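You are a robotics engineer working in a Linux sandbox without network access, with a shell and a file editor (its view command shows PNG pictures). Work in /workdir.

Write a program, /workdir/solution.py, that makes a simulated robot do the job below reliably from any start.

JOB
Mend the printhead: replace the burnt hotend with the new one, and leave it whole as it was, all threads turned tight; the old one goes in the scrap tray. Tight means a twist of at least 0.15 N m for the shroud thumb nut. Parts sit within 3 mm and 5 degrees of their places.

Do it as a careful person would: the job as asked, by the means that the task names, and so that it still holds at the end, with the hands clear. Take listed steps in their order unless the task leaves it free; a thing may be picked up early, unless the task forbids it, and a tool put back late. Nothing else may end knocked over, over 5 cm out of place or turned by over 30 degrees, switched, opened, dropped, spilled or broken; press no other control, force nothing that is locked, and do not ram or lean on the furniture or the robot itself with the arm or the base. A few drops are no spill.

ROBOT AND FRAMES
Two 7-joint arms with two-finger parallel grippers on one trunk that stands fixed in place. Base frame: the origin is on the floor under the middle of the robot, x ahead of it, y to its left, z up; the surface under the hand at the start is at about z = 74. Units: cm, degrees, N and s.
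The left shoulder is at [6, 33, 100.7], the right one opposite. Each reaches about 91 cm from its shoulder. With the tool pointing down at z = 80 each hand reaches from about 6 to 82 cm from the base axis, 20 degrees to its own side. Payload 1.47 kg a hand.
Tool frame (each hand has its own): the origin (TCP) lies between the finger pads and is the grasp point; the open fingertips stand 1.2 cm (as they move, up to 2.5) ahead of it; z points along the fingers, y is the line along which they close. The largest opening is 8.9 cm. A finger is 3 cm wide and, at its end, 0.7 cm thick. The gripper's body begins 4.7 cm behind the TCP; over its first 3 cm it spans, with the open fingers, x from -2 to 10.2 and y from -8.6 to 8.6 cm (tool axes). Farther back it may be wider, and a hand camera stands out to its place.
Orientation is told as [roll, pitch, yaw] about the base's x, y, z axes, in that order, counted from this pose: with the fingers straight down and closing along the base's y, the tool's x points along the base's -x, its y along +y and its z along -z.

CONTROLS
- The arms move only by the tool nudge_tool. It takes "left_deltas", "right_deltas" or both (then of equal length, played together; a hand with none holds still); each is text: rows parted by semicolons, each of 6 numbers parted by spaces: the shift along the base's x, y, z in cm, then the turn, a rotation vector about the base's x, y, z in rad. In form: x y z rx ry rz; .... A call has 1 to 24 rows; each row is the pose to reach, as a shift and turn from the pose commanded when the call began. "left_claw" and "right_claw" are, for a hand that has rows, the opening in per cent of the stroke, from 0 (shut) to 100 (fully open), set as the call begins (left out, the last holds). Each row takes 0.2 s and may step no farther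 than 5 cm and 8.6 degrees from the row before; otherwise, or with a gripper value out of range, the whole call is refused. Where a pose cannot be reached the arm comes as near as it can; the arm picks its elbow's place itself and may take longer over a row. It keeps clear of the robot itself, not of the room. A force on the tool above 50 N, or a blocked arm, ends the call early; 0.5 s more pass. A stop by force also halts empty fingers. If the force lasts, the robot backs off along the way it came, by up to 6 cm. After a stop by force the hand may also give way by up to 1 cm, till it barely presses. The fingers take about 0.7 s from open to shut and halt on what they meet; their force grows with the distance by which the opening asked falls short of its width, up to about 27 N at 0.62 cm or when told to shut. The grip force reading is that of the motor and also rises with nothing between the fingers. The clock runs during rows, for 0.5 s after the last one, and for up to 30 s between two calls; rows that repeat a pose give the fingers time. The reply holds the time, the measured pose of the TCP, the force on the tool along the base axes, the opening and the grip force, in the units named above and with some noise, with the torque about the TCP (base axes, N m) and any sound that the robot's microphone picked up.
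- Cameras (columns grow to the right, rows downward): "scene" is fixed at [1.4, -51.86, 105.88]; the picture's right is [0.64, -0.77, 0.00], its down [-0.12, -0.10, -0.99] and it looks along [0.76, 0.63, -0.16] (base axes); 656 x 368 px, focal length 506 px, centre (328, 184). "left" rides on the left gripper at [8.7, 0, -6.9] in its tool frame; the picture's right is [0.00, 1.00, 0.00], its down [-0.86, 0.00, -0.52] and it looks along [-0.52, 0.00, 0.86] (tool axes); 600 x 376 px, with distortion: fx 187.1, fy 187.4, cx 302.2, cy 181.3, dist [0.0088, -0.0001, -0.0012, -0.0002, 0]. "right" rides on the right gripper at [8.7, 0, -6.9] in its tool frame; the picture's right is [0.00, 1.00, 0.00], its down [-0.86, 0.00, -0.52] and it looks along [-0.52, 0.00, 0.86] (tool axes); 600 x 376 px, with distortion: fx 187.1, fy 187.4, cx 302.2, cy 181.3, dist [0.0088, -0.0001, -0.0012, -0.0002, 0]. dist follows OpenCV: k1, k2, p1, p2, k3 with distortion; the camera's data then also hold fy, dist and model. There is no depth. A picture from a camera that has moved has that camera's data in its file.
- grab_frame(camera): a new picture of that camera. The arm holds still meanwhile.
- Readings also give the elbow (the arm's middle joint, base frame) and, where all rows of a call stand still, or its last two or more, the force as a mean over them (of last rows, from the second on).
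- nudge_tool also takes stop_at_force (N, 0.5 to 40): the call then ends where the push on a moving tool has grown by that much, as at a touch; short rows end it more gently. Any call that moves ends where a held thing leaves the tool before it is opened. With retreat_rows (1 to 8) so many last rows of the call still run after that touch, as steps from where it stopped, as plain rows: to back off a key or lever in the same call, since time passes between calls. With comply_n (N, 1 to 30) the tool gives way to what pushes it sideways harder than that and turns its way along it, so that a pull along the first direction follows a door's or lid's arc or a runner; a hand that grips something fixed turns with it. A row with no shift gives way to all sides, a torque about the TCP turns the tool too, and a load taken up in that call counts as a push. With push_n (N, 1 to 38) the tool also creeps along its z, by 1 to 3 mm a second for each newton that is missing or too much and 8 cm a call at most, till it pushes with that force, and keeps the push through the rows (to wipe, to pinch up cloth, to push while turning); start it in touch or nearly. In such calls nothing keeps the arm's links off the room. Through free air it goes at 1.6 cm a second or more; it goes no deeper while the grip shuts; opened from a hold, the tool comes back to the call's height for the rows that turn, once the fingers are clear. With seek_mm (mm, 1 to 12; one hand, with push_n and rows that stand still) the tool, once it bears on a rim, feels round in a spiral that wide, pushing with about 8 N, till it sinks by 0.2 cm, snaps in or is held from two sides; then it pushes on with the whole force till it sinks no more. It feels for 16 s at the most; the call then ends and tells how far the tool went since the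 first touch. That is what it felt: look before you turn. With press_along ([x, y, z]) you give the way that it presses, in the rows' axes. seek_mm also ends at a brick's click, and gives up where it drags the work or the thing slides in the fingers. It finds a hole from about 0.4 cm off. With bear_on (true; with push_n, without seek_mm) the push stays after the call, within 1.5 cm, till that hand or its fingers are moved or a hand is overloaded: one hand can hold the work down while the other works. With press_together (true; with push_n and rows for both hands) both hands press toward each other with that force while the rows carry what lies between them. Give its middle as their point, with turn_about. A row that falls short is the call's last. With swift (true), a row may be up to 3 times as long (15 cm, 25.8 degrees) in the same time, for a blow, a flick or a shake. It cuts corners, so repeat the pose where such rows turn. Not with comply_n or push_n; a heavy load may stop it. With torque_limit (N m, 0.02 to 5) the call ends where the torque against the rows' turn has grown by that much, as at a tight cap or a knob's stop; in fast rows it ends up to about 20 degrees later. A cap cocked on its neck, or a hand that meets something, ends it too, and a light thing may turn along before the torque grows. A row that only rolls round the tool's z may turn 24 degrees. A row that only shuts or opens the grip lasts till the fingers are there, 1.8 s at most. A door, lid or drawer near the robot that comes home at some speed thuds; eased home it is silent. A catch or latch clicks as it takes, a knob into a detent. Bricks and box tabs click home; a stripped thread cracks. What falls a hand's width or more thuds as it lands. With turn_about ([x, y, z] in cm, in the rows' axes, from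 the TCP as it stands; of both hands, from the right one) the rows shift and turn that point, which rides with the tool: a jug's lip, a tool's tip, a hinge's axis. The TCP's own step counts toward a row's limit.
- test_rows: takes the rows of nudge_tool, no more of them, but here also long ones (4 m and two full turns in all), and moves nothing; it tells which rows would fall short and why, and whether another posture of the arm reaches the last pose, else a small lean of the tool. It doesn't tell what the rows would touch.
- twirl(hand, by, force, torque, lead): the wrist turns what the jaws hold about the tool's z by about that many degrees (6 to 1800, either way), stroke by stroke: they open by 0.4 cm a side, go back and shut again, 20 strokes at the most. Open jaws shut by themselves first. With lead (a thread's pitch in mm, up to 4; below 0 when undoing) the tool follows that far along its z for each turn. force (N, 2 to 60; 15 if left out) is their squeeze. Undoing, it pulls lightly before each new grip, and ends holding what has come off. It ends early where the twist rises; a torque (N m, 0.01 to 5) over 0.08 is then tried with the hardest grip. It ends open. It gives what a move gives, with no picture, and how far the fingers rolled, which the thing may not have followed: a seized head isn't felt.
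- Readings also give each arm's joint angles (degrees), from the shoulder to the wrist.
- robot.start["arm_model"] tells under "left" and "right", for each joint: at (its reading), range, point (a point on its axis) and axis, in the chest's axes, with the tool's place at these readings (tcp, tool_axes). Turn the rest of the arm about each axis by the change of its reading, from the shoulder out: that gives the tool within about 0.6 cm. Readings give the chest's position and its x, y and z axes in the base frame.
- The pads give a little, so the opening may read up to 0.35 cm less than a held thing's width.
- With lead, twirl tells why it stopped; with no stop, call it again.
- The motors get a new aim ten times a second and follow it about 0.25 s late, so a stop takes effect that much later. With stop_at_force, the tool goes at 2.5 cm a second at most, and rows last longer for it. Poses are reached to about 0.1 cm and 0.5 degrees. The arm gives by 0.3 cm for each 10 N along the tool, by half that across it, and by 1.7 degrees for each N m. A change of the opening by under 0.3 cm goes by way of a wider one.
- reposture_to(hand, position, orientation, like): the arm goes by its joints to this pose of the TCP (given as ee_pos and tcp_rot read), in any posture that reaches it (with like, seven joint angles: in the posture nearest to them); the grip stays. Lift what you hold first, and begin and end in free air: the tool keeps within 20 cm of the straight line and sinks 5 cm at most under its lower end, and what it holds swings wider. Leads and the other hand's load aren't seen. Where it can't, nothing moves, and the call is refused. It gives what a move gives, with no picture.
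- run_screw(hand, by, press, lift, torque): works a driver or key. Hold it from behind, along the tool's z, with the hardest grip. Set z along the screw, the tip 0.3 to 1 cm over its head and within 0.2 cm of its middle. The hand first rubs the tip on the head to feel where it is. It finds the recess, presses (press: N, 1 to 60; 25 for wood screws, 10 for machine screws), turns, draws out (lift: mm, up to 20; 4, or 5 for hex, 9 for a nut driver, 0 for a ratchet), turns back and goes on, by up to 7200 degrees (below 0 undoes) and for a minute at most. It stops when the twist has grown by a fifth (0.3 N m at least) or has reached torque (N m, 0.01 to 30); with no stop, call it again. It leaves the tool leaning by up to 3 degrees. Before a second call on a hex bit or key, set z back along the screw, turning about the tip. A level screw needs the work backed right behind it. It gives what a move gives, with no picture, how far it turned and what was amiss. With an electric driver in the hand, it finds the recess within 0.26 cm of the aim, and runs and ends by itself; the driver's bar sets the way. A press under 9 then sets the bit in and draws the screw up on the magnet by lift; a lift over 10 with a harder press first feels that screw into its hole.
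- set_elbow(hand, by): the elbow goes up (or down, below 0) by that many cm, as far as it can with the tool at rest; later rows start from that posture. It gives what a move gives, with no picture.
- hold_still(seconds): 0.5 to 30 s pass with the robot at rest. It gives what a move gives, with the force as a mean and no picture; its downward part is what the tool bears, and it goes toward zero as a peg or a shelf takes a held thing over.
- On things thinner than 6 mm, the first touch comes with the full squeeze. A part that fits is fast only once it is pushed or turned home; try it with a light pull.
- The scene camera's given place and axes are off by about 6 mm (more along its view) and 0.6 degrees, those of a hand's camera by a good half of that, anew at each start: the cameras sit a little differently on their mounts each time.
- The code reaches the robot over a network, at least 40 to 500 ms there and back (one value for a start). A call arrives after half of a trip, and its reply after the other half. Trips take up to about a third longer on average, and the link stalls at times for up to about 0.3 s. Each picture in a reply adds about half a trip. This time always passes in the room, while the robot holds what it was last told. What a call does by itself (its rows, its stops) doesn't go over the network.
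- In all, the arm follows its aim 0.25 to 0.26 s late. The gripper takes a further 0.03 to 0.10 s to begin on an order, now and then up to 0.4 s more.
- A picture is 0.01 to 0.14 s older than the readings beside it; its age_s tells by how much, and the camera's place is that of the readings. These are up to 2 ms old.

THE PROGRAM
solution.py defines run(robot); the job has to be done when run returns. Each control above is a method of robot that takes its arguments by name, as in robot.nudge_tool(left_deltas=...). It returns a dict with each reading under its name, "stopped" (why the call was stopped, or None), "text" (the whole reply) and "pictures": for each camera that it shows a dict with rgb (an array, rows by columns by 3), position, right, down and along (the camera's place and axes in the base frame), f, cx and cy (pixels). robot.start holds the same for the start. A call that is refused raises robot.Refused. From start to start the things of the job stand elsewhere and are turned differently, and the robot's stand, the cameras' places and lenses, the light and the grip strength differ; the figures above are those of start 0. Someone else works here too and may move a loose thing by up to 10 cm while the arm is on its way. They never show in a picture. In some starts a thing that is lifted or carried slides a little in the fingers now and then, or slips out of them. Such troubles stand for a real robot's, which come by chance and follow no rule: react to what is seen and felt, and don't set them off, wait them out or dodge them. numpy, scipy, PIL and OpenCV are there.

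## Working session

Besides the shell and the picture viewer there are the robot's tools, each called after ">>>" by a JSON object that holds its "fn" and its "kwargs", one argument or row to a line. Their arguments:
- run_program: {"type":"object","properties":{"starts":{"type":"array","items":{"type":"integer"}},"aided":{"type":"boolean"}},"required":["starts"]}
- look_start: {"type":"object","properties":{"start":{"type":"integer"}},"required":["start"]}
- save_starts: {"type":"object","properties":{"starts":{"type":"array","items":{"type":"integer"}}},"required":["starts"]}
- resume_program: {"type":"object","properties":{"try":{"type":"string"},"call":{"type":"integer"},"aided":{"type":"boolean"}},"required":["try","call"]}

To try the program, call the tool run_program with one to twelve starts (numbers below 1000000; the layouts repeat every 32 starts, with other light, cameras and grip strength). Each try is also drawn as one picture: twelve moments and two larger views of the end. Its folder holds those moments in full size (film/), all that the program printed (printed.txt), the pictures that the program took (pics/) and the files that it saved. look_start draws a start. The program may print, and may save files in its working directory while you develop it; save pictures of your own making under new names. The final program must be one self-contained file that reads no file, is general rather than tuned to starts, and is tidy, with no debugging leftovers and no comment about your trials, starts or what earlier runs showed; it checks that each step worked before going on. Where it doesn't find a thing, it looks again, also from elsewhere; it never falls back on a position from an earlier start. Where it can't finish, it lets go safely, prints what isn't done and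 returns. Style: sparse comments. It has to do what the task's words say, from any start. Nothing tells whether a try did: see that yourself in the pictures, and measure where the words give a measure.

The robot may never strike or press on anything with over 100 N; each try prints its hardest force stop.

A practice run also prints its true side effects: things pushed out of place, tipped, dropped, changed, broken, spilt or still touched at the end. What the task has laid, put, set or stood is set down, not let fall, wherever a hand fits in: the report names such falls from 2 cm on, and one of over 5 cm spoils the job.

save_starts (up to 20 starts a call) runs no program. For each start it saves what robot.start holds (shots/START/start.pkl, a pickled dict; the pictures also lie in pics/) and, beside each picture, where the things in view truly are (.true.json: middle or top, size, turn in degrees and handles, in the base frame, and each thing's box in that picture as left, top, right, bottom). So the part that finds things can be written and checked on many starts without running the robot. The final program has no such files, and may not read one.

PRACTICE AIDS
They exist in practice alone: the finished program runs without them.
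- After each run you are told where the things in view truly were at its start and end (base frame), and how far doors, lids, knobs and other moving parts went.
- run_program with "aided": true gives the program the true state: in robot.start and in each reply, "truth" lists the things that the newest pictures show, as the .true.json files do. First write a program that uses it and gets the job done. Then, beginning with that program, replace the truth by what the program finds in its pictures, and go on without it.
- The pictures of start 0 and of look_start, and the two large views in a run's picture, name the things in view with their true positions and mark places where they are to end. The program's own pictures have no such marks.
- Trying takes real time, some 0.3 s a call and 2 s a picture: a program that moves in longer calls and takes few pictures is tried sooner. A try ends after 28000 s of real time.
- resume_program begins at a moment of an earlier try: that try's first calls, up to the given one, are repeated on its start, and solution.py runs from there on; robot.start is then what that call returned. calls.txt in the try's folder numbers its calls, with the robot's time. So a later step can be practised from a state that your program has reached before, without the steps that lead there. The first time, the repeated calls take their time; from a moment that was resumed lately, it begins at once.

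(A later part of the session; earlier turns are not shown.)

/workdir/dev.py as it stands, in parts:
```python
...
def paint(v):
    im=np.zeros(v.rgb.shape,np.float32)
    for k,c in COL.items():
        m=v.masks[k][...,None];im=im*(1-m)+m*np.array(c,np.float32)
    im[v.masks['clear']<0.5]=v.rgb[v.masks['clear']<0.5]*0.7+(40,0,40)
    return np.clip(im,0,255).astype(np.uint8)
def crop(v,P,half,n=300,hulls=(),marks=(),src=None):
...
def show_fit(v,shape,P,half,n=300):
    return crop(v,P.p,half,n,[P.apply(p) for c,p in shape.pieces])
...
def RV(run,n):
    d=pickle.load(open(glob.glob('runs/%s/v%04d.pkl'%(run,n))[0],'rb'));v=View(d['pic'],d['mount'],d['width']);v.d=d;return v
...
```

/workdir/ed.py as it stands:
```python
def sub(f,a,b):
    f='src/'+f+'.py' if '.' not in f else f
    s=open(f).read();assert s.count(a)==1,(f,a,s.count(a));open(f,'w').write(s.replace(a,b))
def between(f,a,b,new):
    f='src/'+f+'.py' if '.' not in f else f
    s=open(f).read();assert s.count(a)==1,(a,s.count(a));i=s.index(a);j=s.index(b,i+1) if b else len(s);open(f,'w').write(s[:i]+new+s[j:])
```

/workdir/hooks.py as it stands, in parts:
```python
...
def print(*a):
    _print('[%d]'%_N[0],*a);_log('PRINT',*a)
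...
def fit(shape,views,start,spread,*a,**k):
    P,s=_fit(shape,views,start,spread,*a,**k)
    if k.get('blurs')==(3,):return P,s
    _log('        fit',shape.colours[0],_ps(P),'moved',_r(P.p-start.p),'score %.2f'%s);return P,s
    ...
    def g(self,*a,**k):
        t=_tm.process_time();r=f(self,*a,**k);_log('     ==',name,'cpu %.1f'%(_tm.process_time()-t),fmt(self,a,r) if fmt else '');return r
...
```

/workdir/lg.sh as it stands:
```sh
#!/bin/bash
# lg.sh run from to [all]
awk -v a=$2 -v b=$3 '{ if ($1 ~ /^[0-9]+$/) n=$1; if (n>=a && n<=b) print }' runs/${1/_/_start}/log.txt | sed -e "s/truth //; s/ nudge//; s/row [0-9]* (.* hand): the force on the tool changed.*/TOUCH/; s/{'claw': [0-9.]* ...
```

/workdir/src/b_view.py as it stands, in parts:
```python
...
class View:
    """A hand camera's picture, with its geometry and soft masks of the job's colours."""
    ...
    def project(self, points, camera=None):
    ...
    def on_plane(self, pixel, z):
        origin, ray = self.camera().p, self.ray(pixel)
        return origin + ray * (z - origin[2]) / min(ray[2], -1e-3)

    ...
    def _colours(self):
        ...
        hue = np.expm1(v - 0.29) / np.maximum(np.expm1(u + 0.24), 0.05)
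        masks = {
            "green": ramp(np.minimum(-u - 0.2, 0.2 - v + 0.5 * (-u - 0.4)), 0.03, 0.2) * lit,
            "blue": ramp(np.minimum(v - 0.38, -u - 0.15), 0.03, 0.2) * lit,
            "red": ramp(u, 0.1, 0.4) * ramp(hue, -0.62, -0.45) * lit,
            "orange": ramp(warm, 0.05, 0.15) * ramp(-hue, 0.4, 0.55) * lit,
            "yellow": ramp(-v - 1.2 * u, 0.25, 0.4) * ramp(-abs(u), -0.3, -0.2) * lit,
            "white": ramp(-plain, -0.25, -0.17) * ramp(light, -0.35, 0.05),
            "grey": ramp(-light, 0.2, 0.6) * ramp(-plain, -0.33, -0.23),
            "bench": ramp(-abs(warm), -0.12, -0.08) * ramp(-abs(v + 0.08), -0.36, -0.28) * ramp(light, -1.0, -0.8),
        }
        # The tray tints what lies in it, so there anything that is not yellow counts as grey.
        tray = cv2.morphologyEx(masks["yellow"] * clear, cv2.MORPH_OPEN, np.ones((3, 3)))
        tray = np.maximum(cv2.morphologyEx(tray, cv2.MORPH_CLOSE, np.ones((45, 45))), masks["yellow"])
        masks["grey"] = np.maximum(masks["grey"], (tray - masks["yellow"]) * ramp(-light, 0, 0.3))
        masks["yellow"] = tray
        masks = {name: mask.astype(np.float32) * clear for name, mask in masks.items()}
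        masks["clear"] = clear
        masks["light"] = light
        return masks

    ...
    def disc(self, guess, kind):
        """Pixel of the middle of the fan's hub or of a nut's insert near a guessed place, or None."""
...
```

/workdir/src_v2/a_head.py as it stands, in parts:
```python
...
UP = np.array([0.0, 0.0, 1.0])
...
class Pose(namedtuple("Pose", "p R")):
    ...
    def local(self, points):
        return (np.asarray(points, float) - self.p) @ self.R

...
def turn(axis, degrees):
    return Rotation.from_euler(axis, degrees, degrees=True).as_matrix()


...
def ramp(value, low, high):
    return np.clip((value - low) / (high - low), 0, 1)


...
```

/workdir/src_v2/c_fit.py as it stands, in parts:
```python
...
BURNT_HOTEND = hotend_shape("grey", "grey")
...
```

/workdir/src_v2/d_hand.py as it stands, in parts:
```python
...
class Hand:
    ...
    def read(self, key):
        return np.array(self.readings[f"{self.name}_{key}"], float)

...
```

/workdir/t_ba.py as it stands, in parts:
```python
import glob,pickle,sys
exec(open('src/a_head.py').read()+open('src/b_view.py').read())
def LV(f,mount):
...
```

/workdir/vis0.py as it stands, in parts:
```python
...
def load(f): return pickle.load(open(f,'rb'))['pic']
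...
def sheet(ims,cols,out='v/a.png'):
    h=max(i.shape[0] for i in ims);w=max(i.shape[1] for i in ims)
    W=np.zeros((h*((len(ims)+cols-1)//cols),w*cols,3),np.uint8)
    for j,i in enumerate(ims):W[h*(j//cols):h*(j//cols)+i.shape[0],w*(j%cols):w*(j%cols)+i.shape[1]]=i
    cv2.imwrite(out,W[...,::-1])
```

View /workdir/v/a.png

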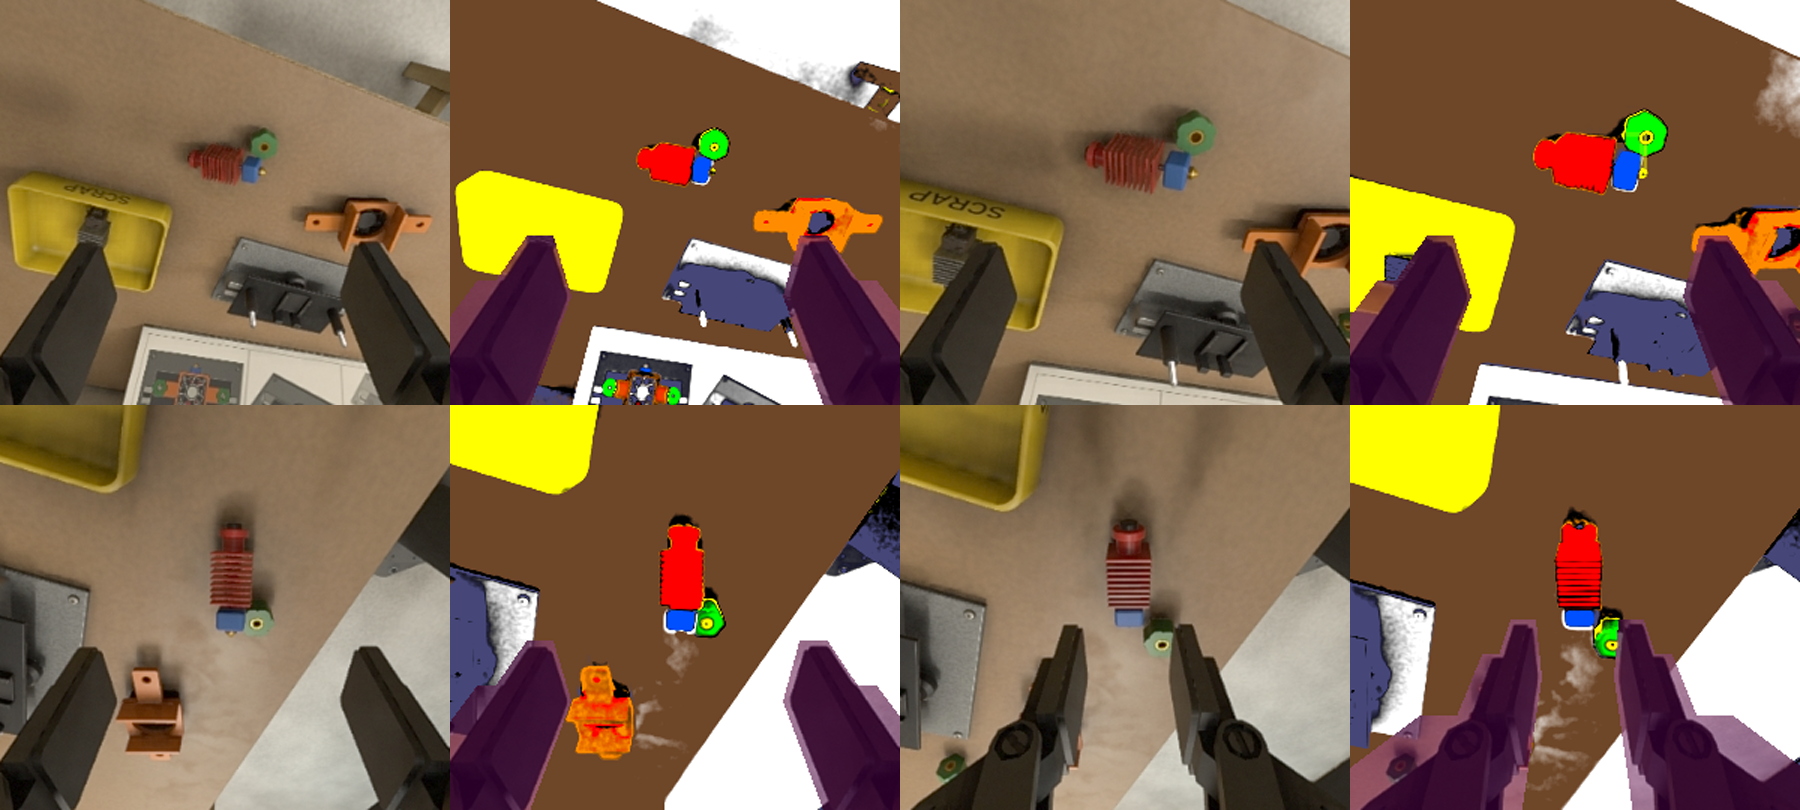

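```bash
cd /workdir
./lg.sh 024_40 30 70 | grep -E "nut \[|PRINT" | sed 's/ in tool.*//' | uniq | head -20
cat > /tmp/x.py <<'E'
from dev import *
import glob
# hub brightness
up=[];dn=[]
for run in sorted(glob.glob('runs/02[0124]_start*')):
    r=run.split('/')[1];k=0
    for f in sorted(glob.glob(run+'/v*.pkl'))[2::3]:
        d=pickle.load(open(f,'rb'))
        t=[t for t in d['truth'] or [] if t['name']=='fan shroud' and 'centre' in t]
        if not t or np.linalg.norm(np.array(t[0]['centre'])-d['tool'][0])>13: continue
        t=t[0];k+=1
        if k>25:break
        v=View(d['pic'],d['mount'],d['width']);c=np.array(t['centre'])
        if t['tilt']<3: g=c+UP*1.34
        elif t['tilt']>177: g=c+UP*1.34;g=v.on_plane(v.project(c-UP*0.4),g[2])
        else: continue
        px=v.disc(g,'hub')
        if px is None: continue
        (up if t['tilt']<3 else dn).append(float(v.masks['light'][int(round(px[1])),int(round(px[0]))]))
print(len(up),np.percentile(up,[0,1,5,50,100]).round(2));print(len(dn),np.round(sorted(dn),2))
E
python3 /tmp/x.py
```

```text
   nut [66.5,10.7,80.4] -90.0 0 [79.5,81.2]
   nut [62.7,27.2,75.1] 15.0 90 [73.9,76.3]
   nut [57.4,11.0,74.9] -35.0 0 [74.0,75.7]
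PRINT Trying again: DROP fan shroud at [-1.1,0.6,7.7].
   nut [52.0,5.5,74.9] 142.0 0 [74.0,75.7]
96 [-0.3  -0.23  0.04  0.37  0.7 ]
20 [-1.33 -1.25 -1.2  -1.13 -1.13 -1.12 -1.1  -1.09 -1.06 -1.04 -1.01 -0.99
 -0.97 -0.96 -0.53 -0.46 -0.44 -0.43 -0.32 -0.27]
```

```bash
cd /workdir && cat > /tmp/y.py <<'E'
from dev import *
ims=[]
for r,n in [('024_start42',78),('024_start42',84),('024_start62',75),('024_start62',79),('024_start42',168)]:
    try:v=RV(r,n)
    except Exception as e: print(r,n);continue
    t=[t for t in v.d['truth'] if t['name']=='burnt hotend'][0];c=t['centre']
    smooth = cv2.GaussianBlur(v.rgb, (0, 0), 0.6) + 4
    L=v.masks['light']
    def cm(a,lo,hi): return cv2.applyColorMap((ramp(a,lo,hi)*255).astype(np.uint8),cv2.COLORMAP_JET)[...,::-1]
    red, green, blue = np.log(smooth).transpose(2, 0, 1)
    w=red-blue;w=w-np.median(w[v.masks['bench']>0.9])
    ims+=[crop(v,c,5),crop(v,c,5,src=cm(L,-2,0.5)),crop(v,c,5,src=cm(w,-0.6,0.2)),crop(v,c,5,src=np.dstack([v.masks['grey']*255]*3))]
sheet(ims,4)
E
python3 /tmp/y.py
```

```text
(no output)
```

View /workdir/v/a.png

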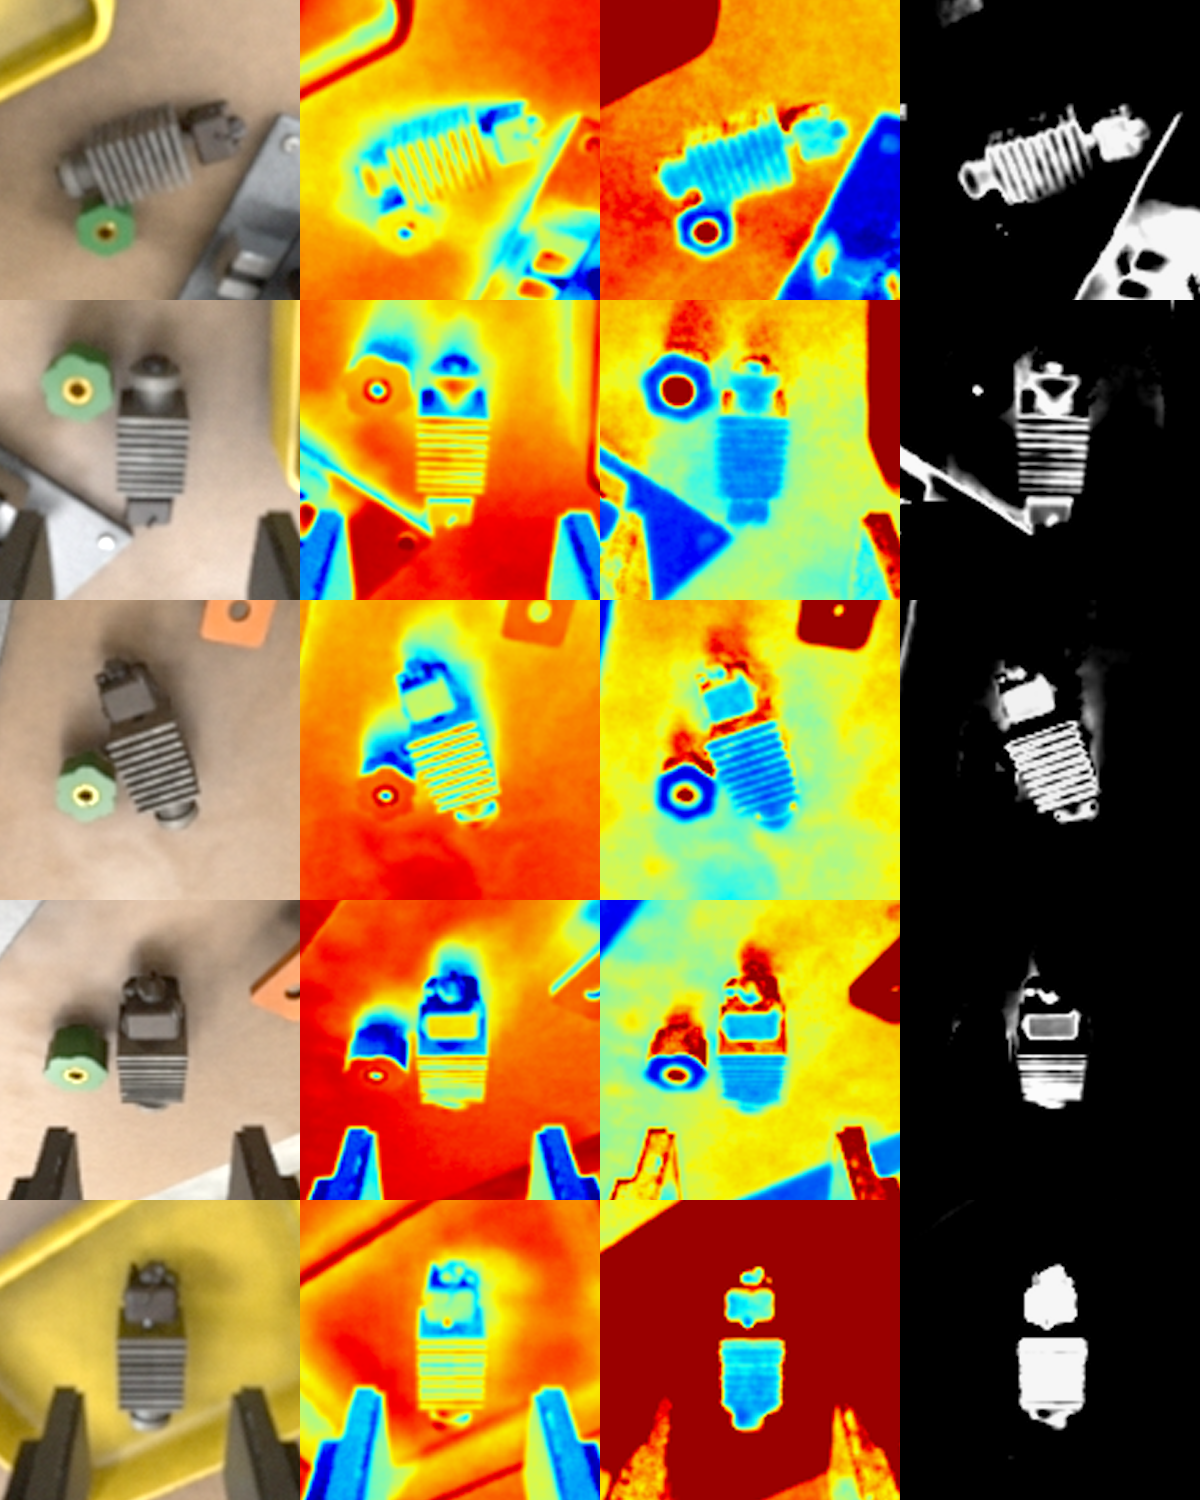

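```bash
cd /workdir && cat > /tmp/y.py <<'E'
from dev import *
import re
src=open('src/b_view.py').read()
data=[]
for run in sorted(glob.glob('runs/02[234]_start*')):
    k=0
    for f in sorted(glob.glob(run+'/v*.pkl')):
        d=pickle.load(open(f,'rb'))
        t=[t for t in d['truth'] or [] if t['name']=='burnt hotend' and 'centre' in t]
        if not t or d['hold'] or t[0]['centre'][2]>75.7: continue
        L=Pose(*d['tool']).local(t[0]['centre'])
        if np.hypot(L[0],L[1])>2.5 or L[2]>10:continue
        k+=1
        if k<=8:data.append((f,d,t[0]))
print(len(data))
variants={
'old':None,
'close':'''masks["grey"] = cv2.morphologyEx(masks["grey"], cv2.MORPH_CLOSE, np.ones((5, 5)))''',
'dark':'''masks["grey"] = cv2.morphologyEx(np.maximum(masks["grey"], ramp(-light, 1.0, 1.3) * ramp(-plain, -0.75, -0.6)), cv2.MORPH_CLOSE, np.ones((5, 5)))''',
'dark2':'''masks["grey"] = cv2.morphologyEx(np.maximum(ramp(-light, 0.1, 0.45) * ramp(-plain, -0.3, -0.2), ramp(-light, 0.9, 1.2) * ramp(-plain, -0.75, -0.6)), cv2.MORPH_CLOSE, np.ones((5, 5)))''',
}
for name,line in variants.items():
    s=src if line is None else src.replace('        # The tray tints','        '+line+'\n        # The tray tints')
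    exec(s)
    out=[]
    for f,d,t in data:
        v=View(d['pic'],d['mount'],d['width']);c=np.array(t['centre'])
        starts=[Pose(c+turn('z',y)[:,0]*0.3,turn('z',y)) for y in range(0,360,45)]
        rough=[fit(BURNT_HOTEND,[v],s,(1.5,1.5,0,0,0,25),blurs=(3,)) for s in starts]
        P,sc=fit(BURNT_HOTEND,[v],max(rough,key=lambda r:r[1])[0],(1,1,0,0,0,15))
        e=P.local(c)+[0.3,0,0]
        out.append((c[2]>75.3,sc,e[0],e[1]))
    o=np.array(out)
    for tr in (0,1):
        q=o[o[:,0]==tr];print(name,'tray' if tr else 'bench',len(q),'score',np.percentile(q[:,1],[0,10,50]).round(2),'along',np.percentile(abs(q[:,2]),[50,90,100]).round(2),'across',np.percentile(abs(q[:,3]),[50,90,100]).round(2))
E
python3 /tmp/y.py
```

```text
38
old bench 20 score [0.41 0.42 0.56] along [0.14 0.36 0.58] across [0.05 0.18 0.49]
old tray 18 score [0.51 0.56 0.61] along [0.68 3.26 3.29] across [0.08 0.37 0.45]
close bench 20 score [0.5  0.58 0.7 ] along [0.09 0.34 0.5 ] across [0.05 0.18 0.49]
close tray 18 score [0.51 0.6  0.63] along [0.68 2.59 2.66] across [0.45 0.81 0.82]
dark bench 20 score [0.6  0.67 0.78] along [0.13 0.31 0.36] across [0.03 0.19 0.49]
dark tray 18 score [0.51 0.57 0.61] along [0.68 2.27 2.32] across [0.45 0.98 1.  ]
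dark2 bench 20 score [0.67 0.74 0.81] along [0.14 0.33 0.38] across [0.03 0.17 0.47]
dark2 tray 18 score [0.51 0.58 0.63] along [0.68 2.6  3.33] across [0.36 0.94 0.97]
```

```bash
cd /workdir && python3 - <<'E'
from ed import *
sub('src/b_view.py','''            "grey": ramp(-light, 0.2, 0.6) * ramp(-plain, -0.33, -0.23),
''','''            "grey": np.maximum(ramp(-light, 0.1, 0.45) * ramp(-plain, -0.3, -0.2),
                               ramp(-light, 0.9, 1.2) * ramp(-plain, -0.75, -0.6)),
''')
sub('src/b_view.py','''        masks["grey"] = np.maximum(masks["grey"], (tray - masks["yellow"]) * ramp(-light, 0, 0.3))
''','''        grey = np.maximum(masks["grey"], (tray - masks["yellow"]) * ramp(-light, 0, 0.3))
        masks["grey"] = cv2.morphologyEx(grey * clear, cv2.MORPH_CLOSE, np.ones((5, 5)))
''')
E
cat > /tmp/y.py <<'E'
from dev import *
ims=[]
for run in sorted(glob.glob('runs/02[234]_start*')):
    k=0
    for f in sorted(glob.glob(run+'/v*.pkl')):
        d=pickle.load(open(f,'rb'))
        t=[t for t in d['truth'] or [] if t['name']=='burnt hotend' and 'centre' in t]
        if not t or d['hold'] or not 75.3<t[0]['centre'][2]<75.7: continue
        t=t[0];L=Pose(*d['tool']).local(t['centre'])
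        if np.hypot(L[0],L[1])>2.5 or L[2]>10:continue
        k+=1
        if k>4 or k==2:continue
        v=View(d['pic'],d['mount'],d['width']);c=np.array(t['centre'])
        starts=[Pose(c+turn('z',y)[:,0]*0.3,turn('z',y)) for y in range(0,360,45)]
        rough=[fit(BURNT_HOTEND,[v],s,(1.5,1.5,0,0,0,25),blurs=(3,)) for s in starts]
        P,sc=fit(BURNT_HOTEND,[v],max(rough,key=lambda r:r[1])[0],(1,1,0,0,0,15))
        e=P.local(c)+[0.3,0,0];print(f,round(sc,2),e.round(2))
        ims+=[show_fit(v,BURNT_HOTEND,P,6,220),crop(v,P.p,6,220,src=paint(v))]
sheet(ims,8)
E
python3 /tmp/y.py
```

```text
runs/022_start22/v0088.pkl 0.64 [-0.62 -0.48  0.  ]
runs/022_start3/v0087.pkl 0.87 [0.05 0.23 0.  ]
runs/022_start31/v0084.pkl 0.85 [0.16 0.04 0.  ]
runs/023_start3/v0089.pkl 0.63 [3.32 0.27 0.  ]
runs/023_start3/v0107.pkl 0.61 [-2.55  0.97  0.  ]
runs/023_start3/v0116.pkl 0.62 [-2.44  0.9   0.  ]
runs/024_start40/v0083.pkl 0.83 [0.15 0.02 0.  ]
runs/024_start42/v0168.pkl 0.8 [ 0.17 -0.02  0.  ]
runs/024_start61/v0098.pkl 0.85 [0.12 0.06 0.  ]
```

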